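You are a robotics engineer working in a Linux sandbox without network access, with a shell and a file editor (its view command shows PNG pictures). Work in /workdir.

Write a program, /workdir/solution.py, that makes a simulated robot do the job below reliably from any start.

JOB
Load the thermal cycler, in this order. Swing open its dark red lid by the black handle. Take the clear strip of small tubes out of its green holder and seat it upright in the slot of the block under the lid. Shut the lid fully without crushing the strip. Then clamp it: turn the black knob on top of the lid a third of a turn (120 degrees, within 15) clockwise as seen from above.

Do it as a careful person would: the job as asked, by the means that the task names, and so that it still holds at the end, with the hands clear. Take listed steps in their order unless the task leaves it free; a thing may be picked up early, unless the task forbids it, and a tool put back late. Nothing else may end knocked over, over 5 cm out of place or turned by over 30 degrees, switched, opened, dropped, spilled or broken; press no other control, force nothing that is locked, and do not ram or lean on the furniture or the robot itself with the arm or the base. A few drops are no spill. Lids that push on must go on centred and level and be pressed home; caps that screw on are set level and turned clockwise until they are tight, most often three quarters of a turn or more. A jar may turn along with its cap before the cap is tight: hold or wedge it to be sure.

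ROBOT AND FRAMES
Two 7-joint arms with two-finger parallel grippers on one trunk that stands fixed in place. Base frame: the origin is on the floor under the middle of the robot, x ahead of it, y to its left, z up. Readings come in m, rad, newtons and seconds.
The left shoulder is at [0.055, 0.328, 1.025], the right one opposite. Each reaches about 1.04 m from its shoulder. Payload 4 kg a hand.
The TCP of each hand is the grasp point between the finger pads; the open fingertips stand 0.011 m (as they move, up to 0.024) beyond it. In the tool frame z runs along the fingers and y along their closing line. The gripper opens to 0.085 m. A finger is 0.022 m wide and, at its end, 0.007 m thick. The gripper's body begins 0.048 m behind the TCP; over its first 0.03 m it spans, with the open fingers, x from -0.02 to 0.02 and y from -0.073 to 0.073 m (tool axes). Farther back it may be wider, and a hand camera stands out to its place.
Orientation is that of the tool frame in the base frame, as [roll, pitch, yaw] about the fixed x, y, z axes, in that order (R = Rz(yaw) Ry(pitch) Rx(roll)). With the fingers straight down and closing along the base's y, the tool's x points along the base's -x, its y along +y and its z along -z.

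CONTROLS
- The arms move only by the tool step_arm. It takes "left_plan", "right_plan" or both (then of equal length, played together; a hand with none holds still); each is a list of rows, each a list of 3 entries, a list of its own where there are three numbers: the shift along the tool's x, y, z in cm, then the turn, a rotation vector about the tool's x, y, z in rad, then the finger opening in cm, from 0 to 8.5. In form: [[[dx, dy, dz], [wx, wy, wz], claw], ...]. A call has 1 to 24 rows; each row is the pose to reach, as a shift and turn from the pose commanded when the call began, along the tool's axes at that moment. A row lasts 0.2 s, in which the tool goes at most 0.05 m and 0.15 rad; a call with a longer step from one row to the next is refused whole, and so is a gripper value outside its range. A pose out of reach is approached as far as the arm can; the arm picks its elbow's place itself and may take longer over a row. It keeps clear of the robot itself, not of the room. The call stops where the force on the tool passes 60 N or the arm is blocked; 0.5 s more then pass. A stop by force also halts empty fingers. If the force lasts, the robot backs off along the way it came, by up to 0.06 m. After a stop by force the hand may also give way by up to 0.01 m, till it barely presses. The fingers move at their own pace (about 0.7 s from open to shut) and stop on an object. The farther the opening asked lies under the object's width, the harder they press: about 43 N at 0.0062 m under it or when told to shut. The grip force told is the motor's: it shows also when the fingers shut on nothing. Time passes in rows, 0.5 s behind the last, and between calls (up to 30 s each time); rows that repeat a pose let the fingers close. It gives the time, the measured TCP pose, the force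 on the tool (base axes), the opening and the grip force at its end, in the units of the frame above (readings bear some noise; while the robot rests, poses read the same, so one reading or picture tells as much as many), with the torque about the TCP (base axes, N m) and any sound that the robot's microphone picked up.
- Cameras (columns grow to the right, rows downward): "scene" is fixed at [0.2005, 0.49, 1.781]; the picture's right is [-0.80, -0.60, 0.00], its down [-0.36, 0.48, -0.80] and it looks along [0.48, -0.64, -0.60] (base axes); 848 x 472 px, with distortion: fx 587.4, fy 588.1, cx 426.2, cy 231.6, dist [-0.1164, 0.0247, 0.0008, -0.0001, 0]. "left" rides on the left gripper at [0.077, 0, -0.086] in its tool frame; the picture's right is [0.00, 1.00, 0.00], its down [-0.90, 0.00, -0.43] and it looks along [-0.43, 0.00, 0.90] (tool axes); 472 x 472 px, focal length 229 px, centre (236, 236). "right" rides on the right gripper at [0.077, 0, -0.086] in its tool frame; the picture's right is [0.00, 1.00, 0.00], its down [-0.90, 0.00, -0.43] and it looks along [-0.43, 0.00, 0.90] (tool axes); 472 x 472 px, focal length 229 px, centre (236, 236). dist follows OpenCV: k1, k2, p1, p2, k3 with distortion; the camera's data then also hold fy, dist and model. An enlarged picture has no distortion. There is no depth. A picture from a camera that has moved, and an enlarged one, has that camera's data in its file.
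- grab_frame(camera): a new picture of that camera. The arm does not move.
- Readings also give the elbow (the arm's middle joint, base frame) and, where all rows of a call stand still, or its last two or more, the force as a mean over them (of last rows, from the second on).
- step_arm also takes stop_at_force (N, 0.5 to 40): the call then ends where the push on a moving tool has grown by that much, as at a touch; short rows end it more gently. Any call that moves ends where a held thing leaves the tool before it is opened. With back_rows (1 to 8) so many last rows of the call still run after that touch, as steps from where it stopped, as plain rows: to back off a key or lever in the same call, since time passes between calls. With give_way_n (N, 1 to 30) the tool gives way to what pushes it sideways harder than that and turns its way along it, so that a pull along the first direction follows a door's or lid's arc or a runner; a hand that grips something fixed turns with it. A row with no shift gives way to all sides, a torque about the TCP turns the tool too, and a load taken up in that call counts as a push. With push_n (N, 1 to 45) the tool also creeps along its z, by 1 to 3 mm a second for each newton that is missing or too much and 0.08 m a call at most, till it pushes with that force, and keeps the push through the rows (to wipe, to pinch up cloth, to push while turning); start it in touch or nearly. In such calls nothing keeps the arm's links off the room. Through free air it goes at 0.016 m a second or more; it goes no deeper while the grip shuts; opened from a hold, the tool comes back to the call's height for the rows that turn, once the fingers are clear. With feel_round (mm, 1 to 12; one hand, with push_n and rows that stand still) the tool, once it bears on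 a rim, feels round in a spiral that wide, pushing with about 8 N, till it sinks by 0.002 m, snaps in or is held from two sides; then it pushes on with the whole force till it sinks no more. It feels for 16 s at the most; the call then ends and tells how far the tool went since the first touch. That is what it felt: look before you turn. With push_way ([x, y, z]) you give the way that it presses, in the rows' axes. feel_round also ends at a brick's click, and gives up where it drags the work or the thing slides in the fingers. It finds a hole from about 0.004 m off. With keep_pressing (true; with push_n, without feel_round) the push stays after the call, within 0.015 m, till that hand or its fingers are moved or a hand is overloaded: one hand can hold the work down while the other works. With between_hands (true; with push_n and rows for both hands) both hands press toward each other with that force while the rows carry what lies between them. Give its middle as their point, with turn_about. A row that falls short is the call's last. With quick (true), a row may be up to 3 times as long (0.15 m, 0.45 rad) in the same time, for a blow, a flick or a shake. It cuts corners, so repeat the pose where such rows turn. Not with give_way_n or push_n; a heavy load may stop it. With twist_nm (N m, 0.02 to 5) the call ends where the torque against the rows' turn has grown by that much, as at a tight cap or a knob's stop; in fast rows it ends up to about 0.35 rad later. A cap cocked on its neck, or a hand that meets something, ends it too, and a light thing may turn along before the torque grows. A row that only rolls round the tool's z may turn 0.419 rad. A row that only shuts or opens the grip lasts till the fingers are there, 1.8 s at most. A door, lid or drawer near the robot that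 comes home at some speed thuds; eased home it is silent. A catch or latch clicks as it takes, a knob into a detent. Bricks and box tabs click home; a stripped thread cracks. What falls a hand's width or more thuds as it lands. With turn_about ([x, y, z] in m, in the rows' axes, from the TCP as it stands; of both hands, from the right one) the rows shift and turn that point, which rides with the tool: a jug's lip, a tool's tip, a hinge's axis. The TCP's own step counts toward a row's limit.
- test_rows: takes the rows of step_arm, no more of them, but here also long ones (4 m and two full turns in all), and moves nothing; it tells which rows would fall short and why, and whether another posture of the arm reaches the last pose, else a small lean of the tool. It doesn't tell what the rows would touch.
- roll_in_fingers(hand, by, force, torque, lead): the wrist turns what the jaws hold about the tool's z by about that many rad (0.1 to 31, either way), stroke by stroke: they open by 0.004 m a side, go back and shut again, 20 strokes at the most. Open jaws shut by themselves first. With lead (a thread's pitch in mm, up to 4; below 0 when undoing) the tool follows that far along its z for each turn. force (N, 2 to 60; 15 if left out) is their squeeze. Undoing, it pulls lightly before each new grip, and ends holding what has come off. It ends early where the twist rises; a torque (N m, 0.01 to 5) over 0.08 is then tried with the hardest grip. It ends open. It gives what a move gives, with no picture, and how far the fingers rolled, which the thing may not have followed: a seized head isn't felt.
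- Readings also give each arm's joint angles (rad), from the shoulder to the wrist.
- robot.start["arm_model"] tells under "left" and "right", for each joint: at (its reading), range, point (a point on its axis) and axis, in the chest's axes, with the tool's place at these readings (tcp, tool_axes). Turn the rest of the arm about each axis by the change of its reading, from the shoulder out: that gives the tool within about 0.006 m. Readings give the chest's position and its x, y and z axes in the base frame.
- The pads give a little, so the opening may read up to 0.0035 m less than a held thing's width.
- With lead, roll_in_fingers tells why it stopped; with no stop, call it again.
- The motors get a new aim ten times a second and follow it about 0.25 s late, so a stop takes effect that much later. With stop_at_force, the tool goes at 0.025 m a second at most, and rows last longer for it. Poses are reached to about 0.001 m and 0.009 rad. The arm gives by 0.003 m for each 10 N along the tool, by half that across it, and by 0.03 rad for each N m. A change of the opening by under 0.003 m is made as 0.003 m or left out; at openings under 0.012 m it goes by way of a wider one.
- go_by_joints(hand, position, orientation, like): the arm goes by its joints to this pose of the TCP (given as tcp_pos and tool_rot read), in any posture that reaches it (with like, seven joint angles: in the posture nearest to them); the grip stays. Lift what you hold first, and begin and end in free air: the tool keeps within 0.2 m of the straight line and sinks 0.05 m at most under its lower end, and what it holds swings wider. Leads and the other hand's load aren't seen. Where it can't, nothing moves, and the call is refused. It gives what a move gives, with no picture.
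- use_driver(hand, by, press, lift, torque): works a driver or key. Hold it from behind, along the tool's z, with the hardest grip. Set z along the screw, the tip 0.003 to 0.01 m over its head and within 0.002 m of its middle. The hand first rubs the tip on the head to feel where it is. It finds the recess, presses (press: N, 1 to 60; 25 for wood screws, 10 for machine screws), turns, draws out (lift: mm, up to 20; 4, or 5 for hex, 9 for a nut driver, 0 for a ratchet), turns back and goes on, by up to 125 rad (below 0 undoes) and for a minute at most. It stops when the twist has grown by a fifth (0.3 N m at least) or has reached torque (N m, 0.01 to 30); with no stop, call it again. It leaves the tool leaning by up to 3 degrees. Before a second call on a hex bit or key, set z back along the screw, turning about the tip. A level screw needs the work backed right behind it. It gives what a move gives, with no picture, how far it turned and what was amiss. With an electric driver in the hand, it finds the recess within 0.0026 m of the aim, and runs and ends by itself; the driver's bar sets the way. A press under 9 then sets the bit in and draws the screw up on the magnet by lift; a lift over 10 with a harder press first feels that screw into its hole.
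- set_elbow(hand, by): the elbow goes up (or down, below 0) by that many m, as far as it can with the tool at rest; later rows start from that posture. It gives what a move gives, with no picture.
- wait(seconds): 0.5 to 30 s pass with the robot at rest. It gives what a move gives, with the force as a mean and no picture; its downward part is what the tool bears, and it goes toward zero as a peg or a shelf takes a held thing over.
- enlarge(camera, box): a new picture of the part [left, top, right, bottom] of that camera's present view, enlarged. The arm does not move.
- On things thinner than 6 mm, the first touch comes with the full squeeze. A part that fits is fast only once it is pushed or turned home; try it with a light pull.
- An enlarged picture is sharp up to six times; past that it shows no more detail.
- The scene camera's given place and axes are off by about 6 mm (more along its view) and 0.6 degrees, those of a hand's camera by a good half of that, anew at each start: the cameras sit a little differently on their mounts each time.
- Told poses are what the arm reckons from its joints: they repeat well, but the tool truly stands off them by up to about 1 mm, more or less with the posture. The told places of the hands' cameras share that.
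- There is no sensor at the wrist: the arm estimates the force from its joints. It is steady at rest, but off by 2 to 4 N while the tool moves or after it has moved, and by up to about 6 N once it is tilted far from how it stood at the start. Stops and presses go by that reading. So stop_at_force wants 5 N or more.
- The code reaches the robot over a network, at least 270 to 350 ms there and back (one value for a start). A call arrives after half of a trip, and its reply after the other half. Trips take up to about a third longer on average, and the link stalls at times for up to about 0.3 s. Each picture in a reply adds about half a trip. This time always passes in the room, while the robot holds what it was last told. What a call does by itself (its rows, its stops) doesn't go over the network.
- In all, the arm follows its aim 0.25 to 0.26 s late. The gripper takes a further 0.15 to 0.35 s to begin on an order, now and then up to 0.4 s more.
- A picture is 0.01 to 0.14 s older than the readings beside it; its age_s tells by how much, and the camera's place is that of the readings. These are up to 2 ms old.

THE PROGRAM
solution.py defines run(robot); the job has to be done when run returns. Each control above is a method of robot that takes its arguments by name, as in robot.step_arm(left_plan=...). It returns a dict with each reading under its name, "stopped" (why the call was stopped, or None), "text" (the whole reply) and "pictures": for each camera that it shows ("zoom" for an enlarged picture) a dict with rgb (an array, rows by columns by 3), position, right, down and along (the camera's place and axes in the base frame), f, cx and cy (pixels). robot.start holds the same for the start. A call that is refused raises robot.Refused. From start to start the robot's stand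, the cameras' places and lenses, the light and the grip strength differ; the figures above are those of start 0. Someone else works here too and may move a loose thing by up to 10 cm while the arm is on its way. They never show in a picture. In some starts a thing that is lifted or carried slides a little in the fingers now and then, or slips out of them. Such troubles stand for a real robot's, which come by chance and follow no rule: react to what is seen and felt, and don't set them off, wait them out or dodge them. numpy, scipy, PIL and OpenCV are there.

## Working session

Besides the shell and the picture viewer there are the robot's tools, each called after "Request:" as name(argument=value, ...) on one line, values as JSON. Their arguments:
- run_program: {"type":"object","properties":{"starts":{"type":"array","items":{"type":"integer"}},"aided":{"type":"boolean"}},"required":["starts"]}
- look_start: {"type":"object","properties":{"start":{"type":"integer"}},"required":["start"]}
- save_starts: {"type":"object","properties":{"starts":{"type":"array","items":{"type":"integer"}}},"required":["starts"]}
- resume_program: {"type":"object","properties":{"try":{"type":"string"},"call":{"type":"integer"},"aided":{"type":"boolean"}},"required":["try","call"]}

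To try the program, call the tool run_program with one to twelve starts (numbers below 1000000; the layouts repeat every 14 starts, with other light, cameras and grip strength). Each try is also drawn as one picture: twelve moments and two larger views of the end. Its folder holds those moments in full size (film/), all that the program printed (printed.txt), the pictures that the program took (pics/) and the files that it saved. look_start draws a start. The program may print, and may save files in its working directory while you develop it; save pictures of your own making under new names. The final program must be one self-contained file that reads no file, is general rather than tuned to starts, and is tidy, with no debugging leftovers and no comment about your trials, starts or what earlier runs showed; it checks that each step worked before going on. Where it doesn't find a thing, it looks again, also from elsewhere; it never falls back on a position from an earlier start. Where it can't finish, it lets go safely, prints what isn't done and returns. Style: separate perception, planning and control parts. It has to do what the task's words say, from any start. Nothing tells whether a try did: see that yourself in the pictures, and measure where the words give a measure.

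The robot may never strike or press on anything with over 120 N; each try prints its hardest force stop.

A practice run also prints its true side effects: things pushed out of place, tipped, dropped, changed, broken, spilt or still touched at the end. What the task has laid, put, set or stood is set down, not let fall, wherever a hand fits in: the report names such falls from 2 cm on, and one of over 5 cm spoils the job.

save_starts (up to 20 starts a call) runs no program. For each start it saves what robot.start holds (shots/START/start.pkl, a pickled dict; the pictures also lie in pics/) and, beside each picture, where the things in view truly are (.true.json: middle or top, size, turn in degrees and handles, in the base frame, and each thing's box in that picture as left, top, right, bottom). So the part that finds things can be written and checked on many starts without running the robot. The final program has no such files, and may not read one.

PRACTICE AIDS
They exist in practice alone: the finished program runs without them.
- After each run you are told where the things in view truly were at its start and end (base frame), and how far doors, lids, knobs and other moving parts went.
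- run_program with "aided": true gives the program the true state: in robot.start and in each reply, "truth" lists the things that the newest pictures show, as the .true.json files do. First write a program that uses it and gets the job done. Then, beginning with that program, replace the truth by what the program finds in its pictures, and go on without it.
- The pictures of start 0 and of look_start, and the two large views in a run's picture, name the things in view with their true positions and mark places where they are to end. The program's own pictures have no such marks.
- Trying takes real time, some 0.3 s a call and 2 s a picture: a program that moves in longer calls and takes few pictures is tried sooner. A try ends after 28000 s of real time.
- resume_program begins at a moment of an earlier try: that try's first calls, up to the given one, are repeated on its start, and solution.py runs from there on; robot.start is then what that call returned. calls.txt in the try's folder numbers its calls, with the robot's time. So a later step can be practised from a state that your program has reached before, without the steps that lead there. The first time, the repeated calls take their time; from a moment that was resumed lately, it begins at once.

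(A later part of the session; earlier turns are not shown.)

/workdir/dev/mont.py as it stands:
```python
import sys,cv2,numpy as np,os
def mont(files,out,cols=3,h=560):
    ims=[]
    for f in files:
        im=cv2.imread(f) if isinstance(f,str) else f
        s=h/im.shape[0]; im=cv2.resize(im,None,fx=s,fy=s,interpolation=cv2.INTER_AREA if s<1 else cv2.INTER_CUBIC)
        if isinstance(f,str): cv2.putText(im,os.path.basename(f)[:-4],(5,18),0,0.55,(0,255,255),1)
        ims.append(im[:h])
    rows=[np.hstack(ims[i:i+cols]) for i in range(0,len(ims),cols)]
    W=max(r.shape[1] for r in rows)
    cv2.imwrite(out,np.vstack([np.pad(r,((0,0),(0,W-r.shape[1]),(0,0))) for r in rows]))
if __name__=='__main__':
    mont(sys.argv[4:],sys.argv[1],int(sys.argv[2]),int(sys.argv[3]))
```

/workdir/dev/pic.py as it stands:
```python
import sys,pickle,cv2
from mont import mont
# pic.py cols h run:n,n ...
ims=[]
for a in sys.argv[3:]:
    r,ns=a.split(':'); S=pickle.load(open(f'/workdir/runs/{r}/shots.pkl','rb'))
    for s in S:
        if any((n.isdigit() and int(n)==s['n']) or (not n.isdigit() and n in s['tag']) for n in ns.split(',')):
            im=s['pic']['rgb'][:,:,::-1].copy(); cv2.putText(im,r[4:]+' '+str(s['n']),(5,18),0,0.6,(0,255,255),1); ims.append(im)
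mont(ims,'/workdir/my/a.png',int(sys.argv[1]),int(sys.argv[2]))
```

Request:
run_program(starts=[3,4], aided=true)

```text
start 3: the program ran to its end; ended at 246 s after 113 calls; force stops 0; side effects: none; picture: runs/015_start3/film.png
truly, at the start (base frame, m): cycler lid middle [0.849, 0.09, 1.078], turned to -0.0 degrees (shut 0.0, open 95.0); reaction tube strip middle [0.56, -0.15, 0.929], turned -90.0 degrees; cycler clamp knob middle [0.85, 0.09, 1.108], turned to 0.0 degrees (shut 0.0, open 120.0); cuvette middle [0.59, 0.332, 0.939], turned -90.0 degrees; cuvette middle [0.59, 0.368, 0.939], turned -90.0 degrees; cuvette middle [0.59, 0.296, 0.939], turned -90.0 degrees; cuvette middle [0.59, 0.404, 0.939], turned -90.0 degrees; cuvette rack middle [0.59, 0.35, 0.921], turned -90.0 degrees; strip holder middle [0.56, -0.15, 0.917], turned -90.0 degrees; cycler cycles dial middle [0.643, 0.17, 0.981], turned to 0.0 degrees (shut 0.0, open 120.0); cycler start button middle [0.652, 0.095, 0.98], slid to -0.0 (shut 0.0, open 0.004); gel tank volts dial middle [0.72, -0.475, 0.985], turned to 0.0 degrees (shut 0.0, open 120.0); gel tank lid middle [0.745, -0.35, 0.976], turned to -0.0 degrees (shut 0.0, open 105.0); cycler stop button middle [0.652, 0.045, 0.98], slid to -0.0 (shut 0.0, open 0.004); gel tank run button middle [0.72, -0.54, 0.978], slid to -0.0 (shut 0.0, open 0.004)
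truly, at the end (base frame, m): cycler lid middle [0.97, 0.09, 1.168], turned to 76.7 degrees (shut 0.0, open 95.0); reaction tube strip middle [0.839, 0.09, 1.058], turned 89.0 degrees; cycler block top [0.84, 0.09, 1.043], turned -90.0 degrees; cycler clamp knob middle [0.999, 0.09, 1.173], turned to 0.0 degrees (shut 0.0, open 120.0); thermal cycler middle [0.81, 0.09, 0.982], turned -90.0 degrees; cycler start button middle [0.652, 0.095, 0.98], slid to -0.0 (shut 0.0, open 0.004); cycler stop button middle [0.652, 0.045, 0.98], slid to -0.0 (shut 0.0, open 0.004); cycler power switch middle [0.653, -0.008, 0.983], turned to 7.0 degrees (shut -7.0, open 7.0); cycler cycles dial middle [0.643, 0.17, 0.981], turned to 0.0 degrees (shut 0.0, open 120.0); tip box lid middle [0.9, 0.3, 0.962], turned -82.0 degrees; glass beaker middle [0.85, -0.16, 0.965], turned -90.0 degrees; thermal cycler cord middle [1.13, 0.093, 0.95]; thermal cycler plug middle [1.198, 0.09, 1.087], turned -90.0 degrees; strip holder middle [0.56, -0.15, 0.917], turned -90.0 degrees; gel tray middle [0.59, -0.71, 0.925], turned -90.0 degrees
truly, parts that move: cycler lid turns from 0 (shut) to 95 (open) degrees: -0 at the start, -0 to 76.7 on the way, 76.7 at the end; cycler clamp knob turns from 0 (shut) to 120 (open) degrees: 0 at the start, 0 to 0 on the way, 0 at the end; cycler cycles dial turns from 0 (shut) to 120 (open) degrees: 0 at the start, 0 to 0 on the way, 0 at the end; cycler start button slides from 0 (shut) to 4 (open) mm: -0 at the start, -0 to -0 on the way, -0 at the end; gel tank volts dial turns from 0 (shut) to 120 (open) degrees: 0 at the start, 0 to 0 on the way, 0 at the end; gel tank lid turns from 0 (shut) to 105 (open) degrees: -0 at the start, -0 to -0 on the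 way, -0 at the end; cycler stop button slides from 0 (shut) to 4 (open) mm: -0 at the start, -0 to -0 on the way, -0 at the end; gel tank run button slides from 0 (shut) to 4 (open) mm: -0 at the start, -0 to -0 on the way, -0 at the end
Stopped: dev end. Not done: shut the lid, turn the knob, clear the hand.

start 4: the program ran to its end; ended at 236 s after 113 calls; force stops 0; side effects: none; picture: runs/015_start4/film.png
truly, at the start (base frame, m): cycler lid middle [0.899, 0.09, 1.078], turned to -0.0 degrees (shut 0.0, open 95.0); reaction tube strip middle [0.61, -0.15, 0.929], turned -90.0 degrees; cycler clamp knob middle [0.9, 0.09, 1.108], turned to 0.0 degrees (shut 0.0, open 120.0); cuvette middle [0.64, 0.332, 0.939], turned -90.0 degrees; cuvette middle [0.64, 0.368, 0.939], turned -90.0 degrees; cuvette middle [0.64, 0.296, 0.939], turned -90.0 degrees; cuvette middle [0.64, 0.404, 0.939], turned -90.0 degrees; cuvette rack middle [0.64, 0.35, 0.921], turned -90.0 degrees; strip holder middle [0.61, -0.15, 0.917], turned -90.0 degrees; cycler cycles dial middle [0.693, 0.17, 0.981], turned to 0.0 degrees (shut 0.0, open 120.0); photometer power switch middle [0.696, 0.53, 0.97], turned to 7.0 degrees (shut -7.0, open 7.0); cycler start button middle [0.702, 0.095, 0.98], slid to -0.0 (shut 0.0, open 0.004); gel tank volts dial middle [0.77, -0.475, 0.985], turned to 0.0 degrees (shut 0.0, open 120.0); gel tank lid middle [0.795, -0.35, 0.976], turned to -0.0 degrees (shut 0.0, open 105.0)
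truly, at the end (base frame, m): cycler lid middle [1.02, 0.09, 1.168], turned to 76.8 degrees (shut 0.0, open 95.0); reaction tube strip middle [0.889, 0.09, 1.058], turned -90.0 degrees; cycler block top [0.89, 0.09, 1.043], turned -90.0 degrees; thermal cycler middle [0.86, 0.09, 0.982], turned -90.0 degrees; cycler start button middle [0.702, 0.095, 0.98], slid to -0.0 (shut 0.0, open 0.004); cycler stop button middle [0.702, 0.045, 0.98], slid to -0.0 (shut 0.0, open 0.004); cycler power switch middle [0.703, -0.008, 0.983], turned to 7.0 degrees (shut -7.0, open 7.0); cycler cycles dial middle [0.693, 0.17, 0.981], turned to 0.0 degrees (shut 0.0, open 120.0); tip box lid middle [0.95, 0.3, 0.962], turned -82.0 degrees; glass beaker middle [0.9, -0.16, 0.965], turned -90.0 degrees; thermal cycler cord middle [1.18, 0.093, 0.95]; thermal cycler plug middle [1.248, 0.09, 1.087], turned -90.0 degrees; cuvette rack middle [0.64, 0.35, 0.921], turned -90.0 degrees; strip holder middle [0.61, -0.15, 0.917], turned -90.0 degrees; cuvette middle [0.64, 0.404, 0.939], turned -90.0 degrees
truly, parts that move: cycler lid turns from 0 (shut) to 95 (open) degrees: -0 at the start, -0 to 76.8 on the way, 76.8 at the end; cycler clamp knob turns from 0 (shut) to 120 (open) degrees: 0 at the start, 0 to 0 on the way, 0 at the end; cycler cycles dial turns from 0 (shut) to 120 (open) degrees: 0 at the start, 0 to 0 on the way, 0 at the end; photometer power switch turns from -7 (shut) to 7 (open) degrees: 7 at the start, 7 to 7 on the way, 7 at the end; cycler start button slides from 0 (shut) to 4 (open) mm: -0 at the start, -0 to -0 on the way, -0 at the end; gel tank volts dial turns from 0 (shut) to 120 (open) degrees: 0 at the start, 0 to 0 on the way, 0 at the end; gel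 tank lid turns from 0 (shut) to 105 (open) degrees: -0 at the start, -0 to -0 on the way, -0 at the end; cycler stop button slides from 0 (shut) to 4 (open) mm: -0 at the start, -0 to -0 on the way, -0 at the end
Stopped: dev end. Not done: shut the lid, turn the knob, clear the hand.
```

```bash
cd /workdir/dev; cat > lg2 <<'E'
#!/bin/bash
# short log of the strip phase: lg2 run
awk '/load_strip/{on=1} on' /workdir/runs/$1/log.txt | grep -v 'locate_holder\|locate_block\|locate_fallen\|find_tube_row \[' | awk '/strip_near enlarge/{t=$0; next} /settled/{print t} /travel l/ && !/force|block/{next} {print}' | sed 's/load_strip\///; s/enlarge left//; s/Tz [-0-9.]* //; s/  */ /g' | cut -c1-150
E
chmod +x lg2; ./lg2 015_start3 | tail -n +14
```

```text
34 pick_up l t74 [ 553.9 -148.9 946.3] F [-0.3 -1.8 3.4] w 76.2 21.7 
35 pick_up l t76 [ 553.9 -149. 975.8] F [-1.7 -0.3 0.3] w 76.2 21.9 
36 seat/see_held ([0.56, -0.149, 0.959], -90.0, 0)
 = locate_strip [ 563.3 -147.8 972.4] r[-0.4 5.6 0.1]
##### DROP at row 7 of 23
37 seat/carry_to l t79 [ 658.4 -152.3 1066.8] F [-2.5 -0.4 1.9] w 85.3 0.0 
44 find_strip/strip_near ([0.613, -0.157, 0.913], -92.0, 90)
 = settled middle [ 614.1 -156.2 914.2] up [-1.0, 0.02, -0.0] from [ 614.1 -156.2 914.4] [-0.99, 0.02, -0.1]
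 = next_move MOVE w0.076 e0.95 grip [ 598.6 -155.9 929.8] z[ 0.7 -0. -0.7] x[ 0.7 -0. 0.7] goal [546.2 84.6 914.2] up[-0.3 1. 0. ]
46 pick_up l t100 [ 597.9 -157.1 929.2] F [ 0.3 -1.8 2.4] w 85.3 0.1 
47 pick_up l t102 [ 597.9 -156. 929.5] F [ 0.7 -1.2 2.6] w 72.1 0.1 
48 pick_up l t103 [ 598.5 -156.1 959.8] F [ 0.3 -1.6 -0.1] w 72.1 0.1 
55 find_strip/strip_near ([0.684, -0.2, 0.913], -95.0, 90)
 = settled middle [ 684.6 -199.4 914.2] up [-1.0, 0.07, -0.0] from [ 684.6 -199.4 914.3] [-1.0, 0.07, -0.05]
 = next_move MOVE w0.076 e1.14 grip [ 666. -198.1 929.1] z[ 0.8 -0.1 -0.6] x[ 0.6 -0. 0.8] goal [546.2 84.6 914.2] up[-0.3 1. 0. ]
57 pick_up l t125 [ 665.2 -198.6 928.6] F [-1. 0. 3.4] w 85.3 0.1 
58 pick_up l t126 [ 665.5 -198.6 929.3] F [-1.1 -0.1 3.7] w 76.2 21.1 
59 pick_up l t128 [ 665.5 -198.4 958.9] F [-1.4 -1.2 1.5] w 76.2 21.4 
##### DROP at row 6 of 16
60 put_down/carry_to l t131 [ 609.5 -66.5 1029.7] F [-0.4 0.7 2.8] w 85.3 0.0 
67 find_strip/strip_near ([0.6, -0.087, 0.916], -89.0, 81)
 = settled middle [600.8 -86.4 916.4] up [-1.0, -0.05, 0.05] from [600.8 -86.4 916.3] [-1.0, -0.05, 0.05]
 = next_move MOVE w0.076 e0.89 grip [586.9 -87.1 932.9] z[ 0.6 0. -0.8] x[0.8 0. 0.6] goal [546.2 84.6 914.2] up[-0.3 1. 0. ]
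69 pick_up l t151 [586.6 -87.4 933. ] F [-0.9 -0.9 3.8] w 85.3 0.0 
70 pick_up l t153 [586.7 -87.3 933.8] F [-0.7 -0.9 6. ] w 76.2 25.1 
71 pick_up l t155 [587.1 -87.3 963.1] F [-1.8 -1.3 -0.1] w 76.2 24.5 
##### DROP at row 2 of 16
72 put_down/carry_to l t156 [580.1 -62.7 982.9] F [ 1.5 -1.8 2. ] w 84.7 0.0 
79 find_strip/strip_near ([0.585, -0.081, 0.923], -120.0, 90)
 = settled middle [585.8 -81. 924.3] up [-0.89, 0.45, -0.06] from [585.8 -81. 924. ] [-0.89, 0.45, -0.06]
 = next_move MOVE w0.076 e1.03 grip [569.1 -69.5 937.6] z[ 0.7 -0.5 -0.5] x[ 0.5 -0.1 0.9] goal [546.2 84.6 914.2] up[-0.3 1. 0. ]
81 pick_up l t176 [569.9 -69. 937.2] F [-0.5 0.1 4.2] w 84.7 0.1 
82 pick_up l t178 [569.8 -69. 937.6] F [-0.6 0.2 4.5] w 76.5 23.3 
83 pick_up l t180 [569.3 -69.3 967.6] F [-0.6 2.1 1.5] w 76.5 23.1 
84 put_down/carry_to l t183 [546. 88.7 944.3] F [-0.1 2.4 3.6] w 76.5 22.5 
85 put_down l t186 [546.5 88.7 931.3] F [-1. 2.9 4.1] w 76.5 22.9 stopped in row 11 (left hand): t
86 put_down/release l t187 [546.3 87.8 931.2] F [-0.7 3.9 2.8] w 85.3 0.1 
87 put_down/release l t188 [545.7 88.2 961.4] F [-0.1 3.1 1.6] w 85.3 0.0 
94 find_strip/strip_near ([0.551, 0.071, 0.913], -168.0, 90)
 = settled middle [551.7 70.9 914.2] up [-0.2, 0.98, -0.0] from [551.7 70.9 913.1] [-0.2, 0.98, -0.05]
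 = next_move MOVE w0.076 e0.74 grip [549.5 81.5 929.9] z[ 0.1 -0.5 -0.9] x[-0.2 0.8 -0.5] goal [ 840.5 90.5 1074.8] up[0. 0. 1.]
97 pick_up l t213 [550.3 82.4 929.5] F [-0.3 2.1 2.8] w 85.3 0.1 
98 pick_up l t214 [550.4 82.2 929.8] F [-2. 2.2 2.8] w 76.2 25.7 
99 pick_up l t216 [549.4 81.6 960.1] F [-1.3 1.5 -0.2] w 76.2 24.8 
100 seat/see_held ([0.552, 0.07, 0.944], -168.0, 90)
 = locate_strip [548.7 83.8 941.8] r[-66.1 -79.4 -57.4]
101 seat/carry_to l t224 [ 530.6 -150.2 964.4] F [-0.3 -1.3 3.3] w 76.2 24.7 
102 seat/carry_to l t229 [ 824. 91. 1097.8] F [-1. -2.4 2.2] w 76.2 24.5 
103 seat/see_held ([0.842, 0.091, 1.088], 89.0, 7)
 = locate_strip [ 844. 91.5 1101.9] r[ -1.2 0.1 179.5]
104 seat l t231 [ 820.6 89.1 1091.3] F [-0.1 -2.8 3.4] w 76.2 24.4 
105 seat/see_held ([0.838, 0.089, 1.081], 89.0, 6)
 = locate_strip [ 840.5 90. 1097.4] r[ 1.2 -0.2 179.4]
106 seat l t233 [ 821.1 89.3 1083.8] F [1.6 0. 4. ] w 76.2 24.6 
107 seat l t236 [ 821. 89.9 1069.8] F [ 0.8 -2.6 7.4] w 76.2 25.5 
108 seat/release l t238 [ 821. 89.8 1069.6] F [ 0.2 -1.6 1.9] w 84.7 0.0 
109 seat/release l t240 [ 820.8 89.4 1095.5] F [ 0.2 -0.8 1.4] w 84.7 0.1 
110 strip_on_block/travel l t241 [ 841. 91.4 1115.3] F [-1.5 -2.2 2.2] w 84.7 0.1 
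111 strip_on_block ([0.839, 0.09, 1.058], 89.0, 0)
 = locate_strip [ 839.6 91.1 1074. ] r[-0.2 -1.6 -0.6]
112 let_go l t243 [ 840.9 91.2 1115. ] F [-1.6 -2.3 2.1] w 84.7 0.1 
113 let_go l t246 [ 796.7 91.1 1140.6] F [ 0.9 -2.7 0.8] w 84.7 0.1 
```

```bash
cd /workdir/dev; ./lg2 015_start4 | tail -n +16 | grep -v 'pick_up l\|release'; python pic.py 4 380 015_start3:36,100,103,105
```

```text
36 seat/see_held ([0.61, -0.149, 0.959], -90.0, 0)
 = locate_strip [ 610.3 -148. 973.7] r[-0.1 2.8 -0.2]
##### DROP at row 6 of 23
37 seat/carry_to l t72 [ 691.9 -149.6 1051.1] F [ 1.3 -0.2 3.7] w 85.3 0.0 
44 find_strip/strip_near ([0.686, -0.153, 0.913], -90.0, 90)
 = settled middle [ 685.5 -151.8 913.8] up [1.0, -0.0, 0.0] from [ 685.5 -151.8 914.5] [1.0, -0.0, 0.05]
 = next_move MOVE w0.03 e1.93 grip [ 685.5 -166.7 936.9] z[-0. -0.6 -0.8] x[-0. -0.8 0.6] goal [594.9 84.9 913.8] up[-0.3 1. 0. ]
55 find_strip/strip_near ([0.681, -0.099, 0.913], -90.0, 90)
 = settled middle [680.2 -98.4 913.8] up [1.0, 0.0, -0.0] from [680.2 -98.4 913.5] [1.0, 0.0, -0.05]
 = next_move MOVE w0.03 e1.97 grip [ 680.3 -117.9 937.7] z[ 0. -0.5 -0.9] x[ 0. -0.9 0.5] goal [594.9 84.9 913.8] up[-0.3 1. 0. ]
##### DROP at row 2 of 21
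60 put_down/carry_to l t122 [ 674.3 -97.5 1027.3] F [-0.3 -1.7 0.1] w 84.8 0.1 
67 find_strip/strip_near ([0.674, -0.111, 0.913], -105.0, 90)
 = settled middle [ 673.2 -110. 913.8] up [0.97, -0.26, -0.0] from [ 673.2 -110. 913.6] [0.96, -0.26, -0.05]
 = next_move MOVE w0.076 e2.91 grip [ 689.4 -114.3 929.2] z[ 0.4 -0.1 -0.9] x[ 0.9 -0.2 0.4] goal [588.5 -20.2 913.8] up[-0.7 -0.7 0. ]
##### DROP at row 2 of 23
72 put_down/carry_to l t149 [ 680.3 -104.4 994.8] F [-0.1 -0.9 1.2] w 85.3 0.1 
79 find_strip/strip_near ([0.688, -0.129, 0.913], -107.0, 90)
 = settled middle [ 687.3 -127.9 913.8] up [0.96, -0.28, -0.0] from [ 687.3 -127.9 913.6] [0.96, -0.28, -0.05]
 = next_move MOVE w0.076 e3.13 grip [ 703.4 -132.6 929.2] z[ 0.4 -0.1 -0.9] x[ 0.9 -0.3 0.4] goal [588.5 -20.2 913.8] up[-0.7 -0.7 0. ]
84 put_down/carry_to l t177 [588.5 -22.1 943.3] F [-0.3 -0.6 0.5] w 75.9 19.7 
85 put_down l t180 [588.2 -21.2 928.8] F [ 0.3 -1. 1. ] w 75.9 19.5 stopped in row 12 (left hand): t
94 find_strip/strip_near ([0.598, -0.012, 0.913], 134.0, 90)
 = settled middle [598. -10.5 913.8] up [-0.72, -0.7, -0.0] from [598. -10.5 913.9] [-0.72, -0.7, -0.0]
 = next_move MOVE w0.076 e1.20 grip [590.2 -18. 929.5] z[ 0.4 0.3 -0.9] x[-0.6 -0.6 -0.5] goal [ 888.9 91.4 1074.7] up[0. 0. 1.]
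99 seat/see_held ([0.598, -0.011, 0.943], 134.0, 90)
 = locate_strip [587.4 -20.6 942.2] r[ 37.7 -90. 33.9]
100 seat/carry_to l t214 [ 574. -131.1 972.1] F [0.1 0.7 2.6] w 75.9 19.1 
101 seat/carry_to l t220 [ 860.5 69.8 1100.8] F [ 0.9 -1.2 2.9] w 75.9 20.2 
102 seat/carry_to l t221 [ 872.3 93.1 1099.5] F [1. 0.2 2.2] w 75.9 19.8 
103 seat/see_held ([0.89, 0.092, 1.089], -90.0, 3)
 = locate_strip [ 889.1 93.1 1104.3] r[ 0.7 0.2 -179.4]
104 seat l t223 [ 872.2 91.1 1090. ] F [0.7 0.1 2.7] w 75.9 20.2 
105 seat/see_held ([0.889, 0.09, 1.079], -90.0, 3)
 = locate_strip [ 888.6 91.7 1094.3] r[ 2. 0.6 -179.2]
106 seat l t224 [ 872.8 90.8 1085.8] F [1. 0. 2.7] w 75.9 20.1 
107 seat l t227 [ 872. 90.5 1070.5] F [1.5 0. 7.3] w 75.9 19.5 
110 strip_on_block/travel l t232 [ 888.5 91.3 1116.8] F [0.5 0. 0. ] w 85.3 0.0 
111 strip_on_block ([0.889, 0.09, 1.058], -90.0, 0)
 = locate_strip [ 887.9 90.9 1074.4] r[ 0.1 -1. 0.2]
112 let_go l t233 [ 888.5 91.3 1116.4] F [0.4 0. 0. ] w 85.3 0.1 
113 let_go l t236 [ 845.6 90.9 1141.6] F [1.1 2.2 2. ] w 85.3 0.0 
```

View /workdir/my/a.png

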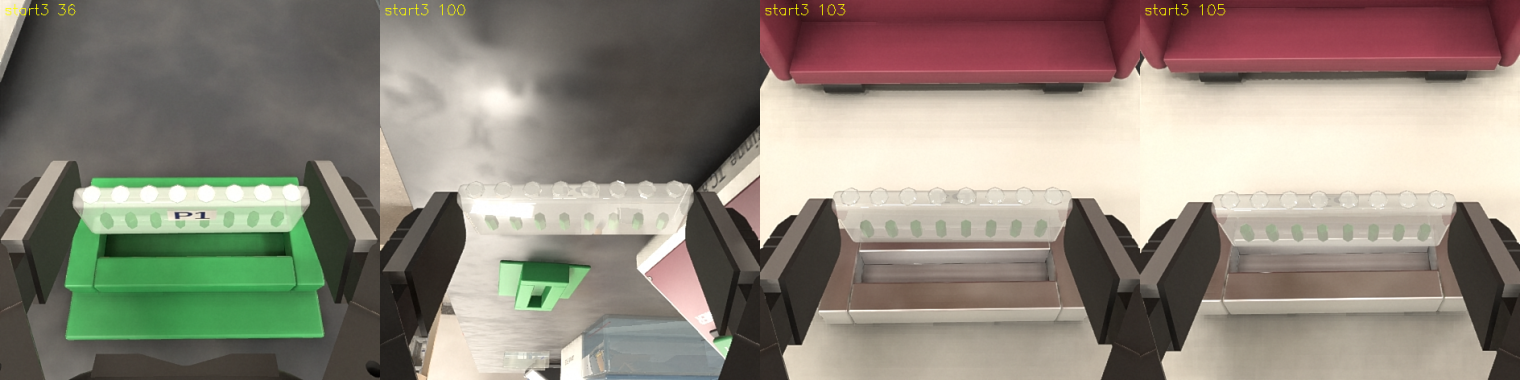

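```bash
cd /workdir/dev; ls; cat build.sh; wc -l src/*; cat src/p0_head.py src/p1_perception.py
```

```text
base.py
build.sh
e1.py
e2.py
e3.py
e4.py
e5.py
e6.py
e7.py
hook.py
kin.py
lg
lg2
lib0.py
mont.py
mounts.pkl
old
pic.py
quiet.py
rec.py
shots.py
src
t.py
t_all.py
t_cmp.py
t_comb.py
t_cover.py
t_crop.py
t_cyc.py
t_dims.py
t_fall.py
t_hdims.py
t_lid.py
t_plan.py
t_route.py
t_wrist.py
#!/bin/bash
cd /workdir/dev; cat src/p*.py "$@" > ../solution.py; python -c "import ast;ast.parse(open('/workdir/solution.py').read())"; wc -l ../solution.py
  116 src/p0_head.py
  399 src/p1_perception.py
  252 src/p2_planning.py
   71 src/p3_control.py
  332 src/p4_job.py
 1170 total
"""Load a thermal cycler: open its lid, seat the tube strip, shut the lid, turn the clamp knob.

The left hand does the work. Lengths are in m, angles in rad and forces in N. Each thing has
a frame of its own, with x away from its front, y to its left and z up.
"""
from collections import namedtuple
from itertools import product

import cv2
import numpy as np
from scipy import ndimage
from scipy.optimize import least_squares, minimize
from scipy.spatial.transform import Rotation

X, Y, Z = np.eye(3)
DEG = np.pi / 180

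# The cycler, from the foot of the knob on its shut lid.
KNOB_RADIUS, KNOB_HEIGHT = 0.0234, 0.0226
HANDLE = np.array([-0.1374, 0.0, -0.0215])
HANDLE_RADIUS, HANDLE_HALF_WIDTH = 0.0043, 0.045
HINGE = np.array([0.116, 0.0, -0.051])
BLOCK_TOP = np.array([-0.010, 0.0, -0.043])
DECK_LEVEL, BENCH_LEVEL = -0.057, -0.187
BODY_FRONT, DECK_FRONT, OPEN_LID_FRONT, BODY_BACK, BODY_HALF_WIDTH = -0.24, -0.132, 0.05, 0.16, 0.13
CONTROLS_TOP, CONTROLS_HALF = np.array([-0.20, 0.0, -0.098]), np.array([0.022, 0.115])

# The block and the holder, each from the top of the rim round its slot.
BLOCK_HALF = np.array([0.0175, 0.051])
SLOT_DEPTH = 0.011
HOLDER_HALF, HOLDER_RIM_HALF, HOLDER_HEIGHT = np.array([0.0346, 0.0518]), np.array([0.0175, 0.0518]), 0.015

# The strip, from the middle of its top. Its eight tubes have pale caps and hold a green liquid.
STRIP_THICKNESS, STRIP_LENGTH, STRIP_HEIGHT = 0.007, 0.076, 0.030
TUBE_PITCH, CAP_LEVEL, LIQUID_LEVEL = 0.009, 0.0015, -0.0235
STRIP_POINTS = np.array(list(product((-0.5, 0.5), np.linspace(-0.5, 0.5, 9), np.linspace(-1, 0, 7)))) \
    * [STRIP_THICKNESS, STRIP_LENGTH, STRIP_HEIGHT]


class Unfinished(Exception):
    """The job cannot go on."""


# ------------------------------------------------------------------------------ geometry

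def turn(vector):
    return Rotation.from_rotvec(np.asarray(vector, float)).as_matrix()


def rotation_vector(axes):
    return Rotation.from_matrix(axes).as_rotvec()


def unit(vectors):
    return vectors / np.maximum(np.linalg.norm(vectors, axis=-1, keepdims=True), 1e-12)


def wrap(angle, period=2 * np.pi):
    return (angle + period / 2) % period - period / 2


class Pose:
    """A place p and axes R (as columns). pose(points) maps points out of its frame."""

    def __init__(self, p=(0, 0, 0), R=np.eye(3)):
        self.p, self.R = np.array(p, float), np.array(R, float)

    @staticmethod
    def level(p, yaw):
        return Pose(p, turn(yaw * Z))

    def __call__(self, points):
        return np.asarray(points, float) @ self.R.T + self.p

    def __matmul__(self, other):
        return Pose(self(other.p), self.R @ other.R)

    def inverse(self):
        return Pose(-self.R.T @ self.p, self.R.T)

    def shifted(self, by):
        return Pose(self.p + by, self.R)

    def nudged(self, by):
        """Moved by six numbers in its own axes: a shift and a rotation vector."""
        return self @ Pose(by[:3], turn(by[3:]))

    def way_to(self, other):
        """The six numbers that nudge this pose onto the other."""
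        step = self.inverse() @ other
        return np.r_[step.p, rotation_vector(step.R)]

    @property
    def yaw(self):
        return np.arctan2(-self.R[0, 1], self.R[1, 1])


def lid_pose(cycler, angle):
    return cycler @ Pose(HINGE, turn(angle * Y)) @ Pose(-HINGE)


def seated_in(slot):
    """The pose of a strip that stands on the floor of this slot."""
    return slot @ Pose((STRIP_HEIGHT - SLOT_DEPTH) * Z)


def is_upright(strip):
    return strip.R[2, 2] > np.cos(25 * DEG)


def stands_in(strip, slot):
    """Whether the strip stands on the floor of this slot, either way round. It may lean a little there."""
    ways = [seated_in(slot @ Pose.level([0, 0, 0], flip)).way_to(strip) for flip in (0, np.pi)]
    return any(np.all(np.abs(way) < [0.006, 0.004, 0.005, 3 * DEG, 10 * DEG, 6 * DEG]) for way in ways)


# ---------------------------------------------------------------------------- perception

class View:
    """A picture with its camera, whose x is the picture's right and z its line of sight."""

    def __init__(self, picture, mount_error=np.zeros(6)):
        axes = np.c_[picture["right"], picture["down"], picture["along"]]
        self.told = Pose(picture["position"], Rotation.from_matrix(axes).as_matrix())
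        self.camera = self.told.nudged(mount_error)
        self.focal = np.array([picture["f"], picture.get("fy") or picture["f"]], float)
        self.centre = np.array([picture["cx"], picture["cy"]], float) - 0.5
        rgb = np.ascontiguousarray(picture["rgb"])
        if picture.get("dist") is not None:
            matrix = np.r_[np.c_[np.diag(self.focal), self.centre], [Z]]
            rgb = cv2.undistort(rgb, matrix, np.array(picture["dist"], float))
        self.rgb = cv2.GaussianBlur(rgb.astype(np.float32), (0, 0), 0.7)
        self.red, self.green, self.blue = (self.rgb[..., k].copy() for k in range(3))
        self.grey = self.rgb.mean(axis=2)

    def project(self, points, camera=None):
        local = (camera or self.camera).inverse()(points)
        return local[..., :2] / np.maximum(local[..., 2:], 1e-6) * self.focal + self.centre

    def rays(self, pixels):
        flat = (np.asarray(pixels, float) - self.centre) / self.focal
        return unit(np.concatenate([flat, np.ones_like(flat[..., :1])], axis=-1) @ self.camera.R.T)

    def on_level(self, pixels, height):
        rays = self.rays(pixels)
        return self.camera.p + rays * (height - self.camera.p[2]) / np.minimum(rays[..., 2:], -1e-3)

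    def sample(self, channel, points):
        return sample(channel, self.project(points))

    def pixels_per_metre(self, point):
        return self.focal[0] / max(self.camera.inverse()(point)[2], 1e-3)


def sample(channel, pixels):
    """Values between the pixels; NaN outside the picture."""
    return ndimage.map_coordinates(channel, [pixels[..., 1], pixels[..., 0]], order=1, cval=np.nan)


def blackness(view):
    """High on black things, even where they glint, and low on white and red ones."""
    return view.green - 2 * view.red


def dullness(view):
    return -view.grey


def greenness(view):
    return view.green - (view.red + view.blue) / 2


def dark_red(view):
    return (view.red > 1.35 * view.green) & (view.red > view.green + 20) & (view.blue > 0.85 * view.green)


def blobs(mask, least_area):
    """The outer contours of a mask's parts, the largest first."""
    contours, _ = cv2.findContours(mask.astype(np.uint8), cv2.RETR_EXTERNAL, cv2.CHAIN_APPROX_NONE)
    large = [c[:, 0] for c in contours if cv2.contourArea(c) >= least_area]
    return sorted(large, key=cv2.contourArea, reverse=True)


def filled(contour, shape):
    return cv2.fillPoly(np.zeros(shape, np.uint8), [contour], 1) > 0


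def level_box(view, contour, height):
    """A contour laid on a level: its box's pose (y along the long side), width and length."""
    points = view.on_level(contour, height)[:, :2]
    centre, (a, b), angle = cv2.minAreaRect((points * 1000).astype(np.float32))
    yaw = wrap(angle * DEG + (np.pi / 2 if a > b else 0), np.pi)
    return Pose.level([centre[0] / 1000, centre[1] / 1000, height], yaw), min(a, b) / 1000, max(a, b) / 1000


# Outlines: given the eye's place in a thing's frame, rows of (point, tangent, outward way).

def straight_edge(start, end, outward, count=10):
    start, end = np.array(start, float), np.array(end, float)
    return np.array([[point, unit(end - start), outward] for point in np.linspace(start, end, count)])


def rod_edges(start, end, radius, eye, count):
    start, end = np.array(start, float), np.array(end, float)
    side = unit(np.cross(end - start, eye - start))
    return np.concatenate([straight_edge(start + s * radius * side, end + s * radius * side, s * side, count)
                           for s in (1, -1)])


def knob_outline(eye):
    rows = []
    for angle in np.arange(0, 360, 9) * DEG:
        outward = turn(angle * Z) @ X
        faces_eye = outward @ (eye - KNOB_RADIUS * outward) > 0
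        rows.append([KNOB_RADIUS * outward + (0 if faces_eye else KNOB_HEIGHT) * Z, np.cross(Z, outward), outward])
    return np.array(rows)


def bar_outline(eye):
    return rod_edges(HANDLE - 0.03 * Y, HANDLE + 0.03 * Y, HANDLE_RADIUS, eye, 12)


def handle_outline(eye):
    legs = [rod_edges(HANDLE + [0.014, side, 0], HANDLE + [0.026, side, 0], HANDLE_RADIUS, eye, 5)
            for side in (HANDLE_HALF_WIDTH, -HANDLE_HALF_WIDTH)]
    return np.concatenate([bar_outline(eye)] + legs)


def lid_outline(eye):
    return np.concatenate([knob_outline(eye), handle_outline(eye)])


def rectangle_edges(half, level):
    x, y = half
    return [straight_edge([s * x, -0.9 * y, level], [s * x, 0.9 * y, level], s * X, 20) for s in (1, -1)] + \
           [straight_edge([-0.8 * x, s * y, level], [0.8 * x, s * y, level], s * Y, 12) for s in (1, -1)]


def block_outline(eye):
    return np.concatenate(rectangle_edges(BLOCK_HALF, 0))


def holder_outline(eye):
    x, y = HOLDER_HALF
    rows = []
    for s in (1, -1):
        level = -HOLDER_HEIGHT if s * eye[0] > x else -SLOT_DEPTH
        rows.append(straight_edge([s * x, -0.9 * y, level], [s * x, 0.9 * y, level], s * X, 20))
        if s * eye[1] < y:
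            rows.append(straight_edge([-0.014, s * y, 0], [0.014, s * y, 0], s * Y))
        level = -HOLDER_HEIGHT if s * eye[1] > y else -SLOT_DEPTH
        for end in (1, -1):
            rows.append(straight_edge([end * 0.026, s * y, level], [end * 0.032, s * y, level], s * Y, 4))
    return np.concatenate(rows)


def match_edges(view, channel, outline, pose, reach):
    """For each outline point, the steepest outward fall of the channel within reach of it."""
    points, tangents, outward = outline(pose.inverse()(view.camera.p)).transpose(1, 0, 2)
    pixels = view.project(pose(points))
    along = unit(view.project(pose(points + 1e-4 * tangents)) - pixels)
    normals = along[:, ::-1] * [1, -1]
    normals *= np.sign(np.sum(normals * (view.project(pose(points + 1e-4 * outward)) - pixels), axis=1))[:, None]
    span = max(3.0, reach * view.pixels_per_metre(pose.p))
    steps = np.arange(-span, span + 0.25, 0.5)
    line = pixels[:, None] + steps[None, :, None] * normals[:, None]
    profile = np.mean([sample(channel, line + k * along[:, None]) for k in (-1.5, 0, 1.5)], axis=0)
    fall = np.nan_to_num(profile[:, :-4] - profile[:, 4:])
    best = np.argmax(fall[:, 1:-1], axis=1) + 1
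    before, peak, after = (fall[np.arange(len(best)), best + k] for k in (-1, 0, 1))
    offset = steps[best + 2] + 0.25 * (before - after) / np.minimum(before - 2 * peak + after, -1e-6)
    good = (peak > 8) & (peak >= before) & (peak >= after)
    return points[good], (pixels + offset[:, None] * normals)[good], normals[good], len(points)


def fit_outline(views, channel, outline, place, sizes, reaches, mount_error=None):
    """Find the numbers for which the outline at place(numbers) lies on the edges in the views.

    sizes tells how large each number may well be. Given a mount_error, that is refined too.
    Returns the numbers, the mount error and the share of the outline that was found.
    """
    count = len(sizes)
    if mount_error is not None:
        sizes = np.r_[sizes, [0.004] * 3 + [0.006] * 3, [0.0003] * 3 * len(views)]
    numbers = np.zeros(len(sizes))
    channels = [channel(view) for view in views]

    def cameras(values):
        if mount_error is None:
            return [view.camera for view in views]
        slack = values[count + 6:].reshape(-1, 3)
        return [view.told.nudged(mount_error + values[count:count + 6]).shifted(s) for view, s in zip(views, slack)]

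    def misses(values):
        pose = place(values[:count])
        return np.concatenate([np.sum((view.project(pose(points), camera) - pixels) * normals, axis=1)
                               for view, camera, (points, pixels, normals, _) in zip(views, cameras(values), matches)])

    def residuals(scaled):
        miss = misses(scaled * sizes) / softness
        return np.r_[np.sign(miss) * np.sqrt(2 * np.log1p(miss ** 2)), scaled]

    for reach in reaches:
        matches = [match_edges(view, c, outline, place(numbers[:count]), reach) for view, c in zip(views, channels)]
        softness = max(0.7, 0.3 * reach * views[0].pixels_per_metre(place(numbers[:count]).p))
        numbers = least_squares(residuals, numbers / sizes, max_nfev=15).x * sizes
        for view, camera in zip(views, cameras(numbers)):
            view.camera = camera
    share = np.sum(np.abs(misses(numbers)) < 1.5) / sum(match[3] for match in matches)
    return numbers[:count], None if mount_error is None else mount_error + numbers[count:count + 6], share


def fit_level_pose(views, channel, outline, guess, reaches, mount_error=None):
    """The pose of a thing that stands level, the mount error and the share of its outline found."""
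    def place(numbers):
        return Pose.level(guess.p + numbers[:3], guess.yaw + numbers[3])

    numbers, mount_error, share = fit_outline(views, channel, outline, place, np.array([0.02, 0.02, 0.02, 0.2]),
                                              reaches, mount_error)
    return place(numbers), mount_error, share


def find_knob(view):
    """The rough foot of the knob: a round black spot in a wide dark red face. None if unseen."""
    red = dark_red(view)
    best = None
    for face in blobs(ndimage.binary_opening(red), 800):
        inside = filled(face, red.shape)
        dark = inside & ~red & (view.red < 0.6 * np.median(view.red[inside & red]))
        for spot in blobs(ndimage.binary_closing(dark, iterations=3), 60):
            hull = cv2.convexHull(spot)
            area, (centre, radius) = cv2.contourArea(hull), cv2.minEnclosingCircle(hull)
            is_round = area > 0.65 * np.pi * radius ** 2
            if is_round and 8 < inside.sum() / area < 55 and (best is None or radius > best[1]):
                best = centre, radius
    if best is None:
        return None
    depth = 1.05 * KNOB_RADIUS * view.focal[0] / (best[1] + 0.5)
    ray = view.rays(best[0])
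    guess = Pose(view.camera.p + ray * depth / (ray @ view.camera.R[:, 2]) - KNOB_HEIGHT / 2 * Z)
    knob, _, share = fit_level_pose([view], blackness, knob_outline, guess, (0.008, 0.004))
    return knob.p if share > 0.7 else None


def handle_contrast(view, black, lid):
    """How much darker the handle's place is than its surroundings, were the lid at this pose."""
    points, _, outward = handle_outline(lid.inverse()(view.camera.p)).transpose(1, 0, 2)
    inner, outer = (view.sample(black, lid(points + k * HANDLE_RADIUS * outward)) for k in (-1, 1))
    return np.nansum(np.clip(inner - outer, -80, 80))


def locate_cycler(views):
    """The shut cycler's pose and the hand camera's mount error from several views, or None."""
    seen = [(view, blackness(view), foot) for view in views for foot in [find_knob(view)] if foot is not None]
    if len(seen) < 3:
        return None

    def contrast(yaw):
        return sum(max(handle_contrast(view, black, Pose.level(foot + rise * Z, yaw))
                       for rise in np.linspace(-0.006, 0.006, 5)) for view, black, foot in seen)

    views, _, feet = zip(*seen)
    pose = Pose.level(np.mean(feet, axis=0), max(np.arange(-60, 61, 1.5) * DEG, key=contrast))
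    pose, error, _ = fit_level_pose(views, blackness, knob_outline, pose, (0.015, 0.006), np.zeros(6))
    pose, error, share = fit_level_pose(views, blackness, lid_outline, pose, (0.006, 0.003, 0.0015, 0.001), error)
    return (pose, error) if share > 0.7 else None


def bar_contrast(view, black, lid):
    """How much darker the handle's bar is than both its sides, were the lid at this pose."""
    side = unit(np.cross(Y, lid.inverse()(view.camera.p) - HANDLE))
    across = HANDLE_RADIUS * np.array([-1.6, 1.6, -0.6, 0, 0.6])[:, None, None] * side
    values = view.sample(black, lid(HANDLE + np.linspace(-0.03, 0.03, 13)[:, None] * Y + across))
    return np.median(np.nan_to_num(values[2:].min(axis=0) - values[:2].max(axis=0)))


def measure_lid(view, cycler):
    """How far the lid stands open, by its handle and the red body behind that. None if unseen."""
    red, black = dark_red(view).astype(np.float32), blackness(view)
    body = HANDLE + [[0.045, y, z] for y in np.linspace(-0.05, 0.05, 11) for z in (-0.012, 0.012)]
    angles = [angle for angle in np.arange(-3, 100, 0.25) * DEG
              if np.sum(view.sample(red, lid_pose(cycler, angle)(body)) > 0.5) > len(body) / 3]
    if not angles:
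        return None
    rough = max(angles, key=lambda angle: bar_contrast(view, black, lid_pose(cycler, angle)))
    numbers, _, share = fit_outline([view], blackness, bar_outline,
                                    lambda numbers: lid_pose(cycler, rough + numbers[0]).shifted(numbers[1:]),
                                    np.array([0.05, 0.001, 0.001, 0.001]), (0.003, 0.0015))
    return rough + numbers[0] if share > 0.75 else None


def measure_knob(view, cycler):
    """The pose of the knob's foot, with x along its white pointer. None if that is unseen."""
    knob, _, share = fit_level_pose([view], blackness, knob_outline, cycler, (0.006, 0.002))
    angles = np.arange(360) * DEG
    spokes = np.linspace(0.009, 0.019, 8)[:, None, None] * np.c_[np.cos(angles), np.sin(angles), 0 * angles]
    brightness = np.nan_to_num(view.sample(view.grey, knob.p + KNOB_HEIGHT * Z + spokes)).mean(axis=0)
    brightness -= np.median(brightness)
    pointer = brightness > brightness.max() / 2
    if share < 0.35 or brightness.max() < 40 or pointer.sum() > 45:
        return None
    return Pose.level(knob.p, np.angle(np.sum((brightness * np.exp(1j * angles))[pointer])))


def locate_block(view, cycler):
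    """The top of the block's rim, or None."""
    block, _, share = fit_level_pose([view], dullness, block_outline, cycler @ Pose(BLOCK_TOP), (0.003, 0.0015, 0.0008))
    return block if share > 0.5 and np.linalg.norm(block.p - cycler(BLOCK_TOP)) < 0.005 else None


def green_patches(view, bench):
    """Green patches that could be the holder or a part of it: pose, and whether it looks whole."""
    green = (view.green > 1.25 * view.red) & (view.green > 1.15 * view.blue) & (greenness(view) > 20)
    patches = []
    for contour in blobs(ndimage.binary_closing(green, iterations=2), 60):
        pose, width, length = level_box(view, contour, bench + HOLDER_HEIGHT / 2)
        if 0.02 < width < 0.11 and 0.045 < length < 0.14:
            patches.append((pose.shifted(HOLDER_HEIGHT / 2 * Z), width > 0.06 and length > 0.095))
    return sorted(patches, key=lambda patch: not patch[1])


def locate_holder(view, guess):
    """The top of the holder's rim, or None."""
    holder, _, share = fit_level_pose([view], greenness, holder_outline, guess, (0.008, 0.004, 0.002, 0.0008))
    return holder if share > 0.7 else None


def row_strength(view, channel, strip, level):
    """How strongly the channel rises at each tube of the strip, at this level of it."""
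    middle, along = strip(level * Z), strip.R[:, 1]
    across = unit(np.cross(along, middle - view.camera.p))
    tubes, offsets = (np.arange(84) - 41.5) / 12, np.linspace(-0.0045, 0.0045, 13)
    patch = view.sample(channel, middle + TUBE_PITCH * tubes[:, None, None] * along + offsets[:, None] * across)
    if np.isnan(patch).any():
        return 0.0
    return -2 * np.mean(np.cos(2 * np.pi * tubes) * np.average(patch, axis=1, weights=np.exp(-(offsets / 0.0028) ** 2)))


def refined(pose, score):
    """The pose nearby at which the score peaks."""
    steps = np.array([0.001, 0.001, 0.002, 0.02, 0.04, 0.02])
    fit = minimize(lambda numbers: 0.05 * numbers @ numbers - score(pose.nudged(numbers * steps)),
                   np.zeros(6), method="BFGS", options={"eps": 0.02, "maxiter": 15})
    return pose.nudged(fit.x * steps)


def locate_strip(view, guess):
    """The pose of a strip that is near the guess, by its rows of caps and liquid. None if unseen."""
    green = greenness(view)

    def strengths(strip):
        return row_strength(view, view.grey, strip, CAP_LEVEL), 3 * row_strength(view, green, strip, LIQUID_LEVEL)

    def best_of(poses):
        return max(poses, key=lambda strip: sum(strengths(strip)))

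    strip = best_of(guess.nudged([x, y, z, 0, 0, 0]) for x in np.linspace(-0.006, 0.006, 7)
                    for y in (-0.002, 0, 0.002) for z in (-0.006, -0.003, 0, 0.003))
    strip = best_of(strip.nudged([0, 0, 0, 0, lean, 0]) for lean in np.arange(-24, 25, 3) * DEG)
    strip = refined(strip, lambda strip: sum(strengths(strip)))
    caps, liquid = strengths(strip)
    return strip if caps + liquid > 10 and liquid > 2 else None


def find_tube_row(view, around, radius):
    """A level row of eight green spots near a point: a pose with y along it. None if there is none."""
    green, steps = np.minimum(greenness(view), 40), np.arange(-radius, radius, 0.001)
    grid = np.stack(np.meshgrid(steps, steps, [0], indexing="ij"), axis=-1)[:, :, 0]
    best, row = 1.5, None
    for yaw in np.arange(-90, 90, 4) * DEG:
        frame = Pose.level(around, yaw)
        flat = cv2.GaussianBlur(np.nan_to_num(view.sample(green, frame(grid)), nan=40), (0, 0), 0.8, sigmaY=1.5)
        gaps = (flat + np.roll(flat, 1, axis=1)) / 2
        spots = flat - np.maximum(np.roll(gaps, 4, axis=1), np.roll(gaps, -5, axis=1))
        tubes = np.sort([np.roll(spots, 9 * k - 31, axis=1) for k in range(8)], axis=0)
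        score = (tubes[2] + tubes[:6].mean(axis=0))[:, 36:-36] / 2
        i, j = np.unravel_index(np.argmax(score), score.shape)
        if score[i, j] > best:
            best, row = score[i, j], frame @ Pose(grid[i, j + 36])
    return row


def edge_strength(view, strip):
    """How plainly the outline of the strip's box shows, be it lighter or darker than what is behind."""
    corners = [[x * STRIP_THICKNESS / 2, y * STRIP_LENGTH / 2, -z * STRIP_HEIGHT]
               for x in (-1, 1) for y in (-1, 1) for z in (0, 1)]
    hull = cv2.convexHull(view.project(strip(corners)).astype(np.float32))[:, 0]
    reach, total = 0.001 * view.pixels_per_metre(strip.p), 0
    for start, end in zip(hull, np.roll(hull, 1, axis=0)):
        line, normal = np.linspace(start, end, 20), unit(end - start)[::-1] * [1, -1]
        step = sample(view.grey, line + reach * normal) - sample(view.grey, line - reach * normal)
        total += np.minimum(np.abs(np.nan_to_num(step)), 20).mean() * np.linalg.norm(end - start)
    return total / cv2.arcLength(hull, True)


def locate_fallen_strip(views, row):
    """The pose of a strip in any attitude, from close views and a rough row of its liquid. Or None."""
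    greens = [greenness(view) for view in views]

    def liquid(pose):
        return np.mean([row_strength(view, green, pose, 0) for view, green in zip(views, greens)])

    def outline(strip):
        return sum(edge_strength(view, strip) + 0.2 * min(row_strength(view, view.grey, strip, CAP_LEVEL), 20)
                   for view in views)

    row = max((row.nudged([x, y, 0, 0, 0, yaw]).shifted(depth * unit(row.p - views[0].camera.p))
               for depth in np.arange(-0.024, 0.025, 0.003) for x in (-0.004, 0, 0.004)
               for y in (-0.003, 0, 0.003) for yaw in (-0.04, 0.04)), key=liquid)
    row = refined(row, lambda pose: 3 * liquid(pose))
    if liquid(row) < 1.5:
        return None
    return max((row.nudged([0, shift, 0, 0, lean, 0]) @ Pose(-LIQUID_LEVEL * Z)
                for shift in (-TUBE_PITCH, 0, TUBE_PITCH) for lean in np.arange(-120, 121, 3) * DEG), key=outline)
```

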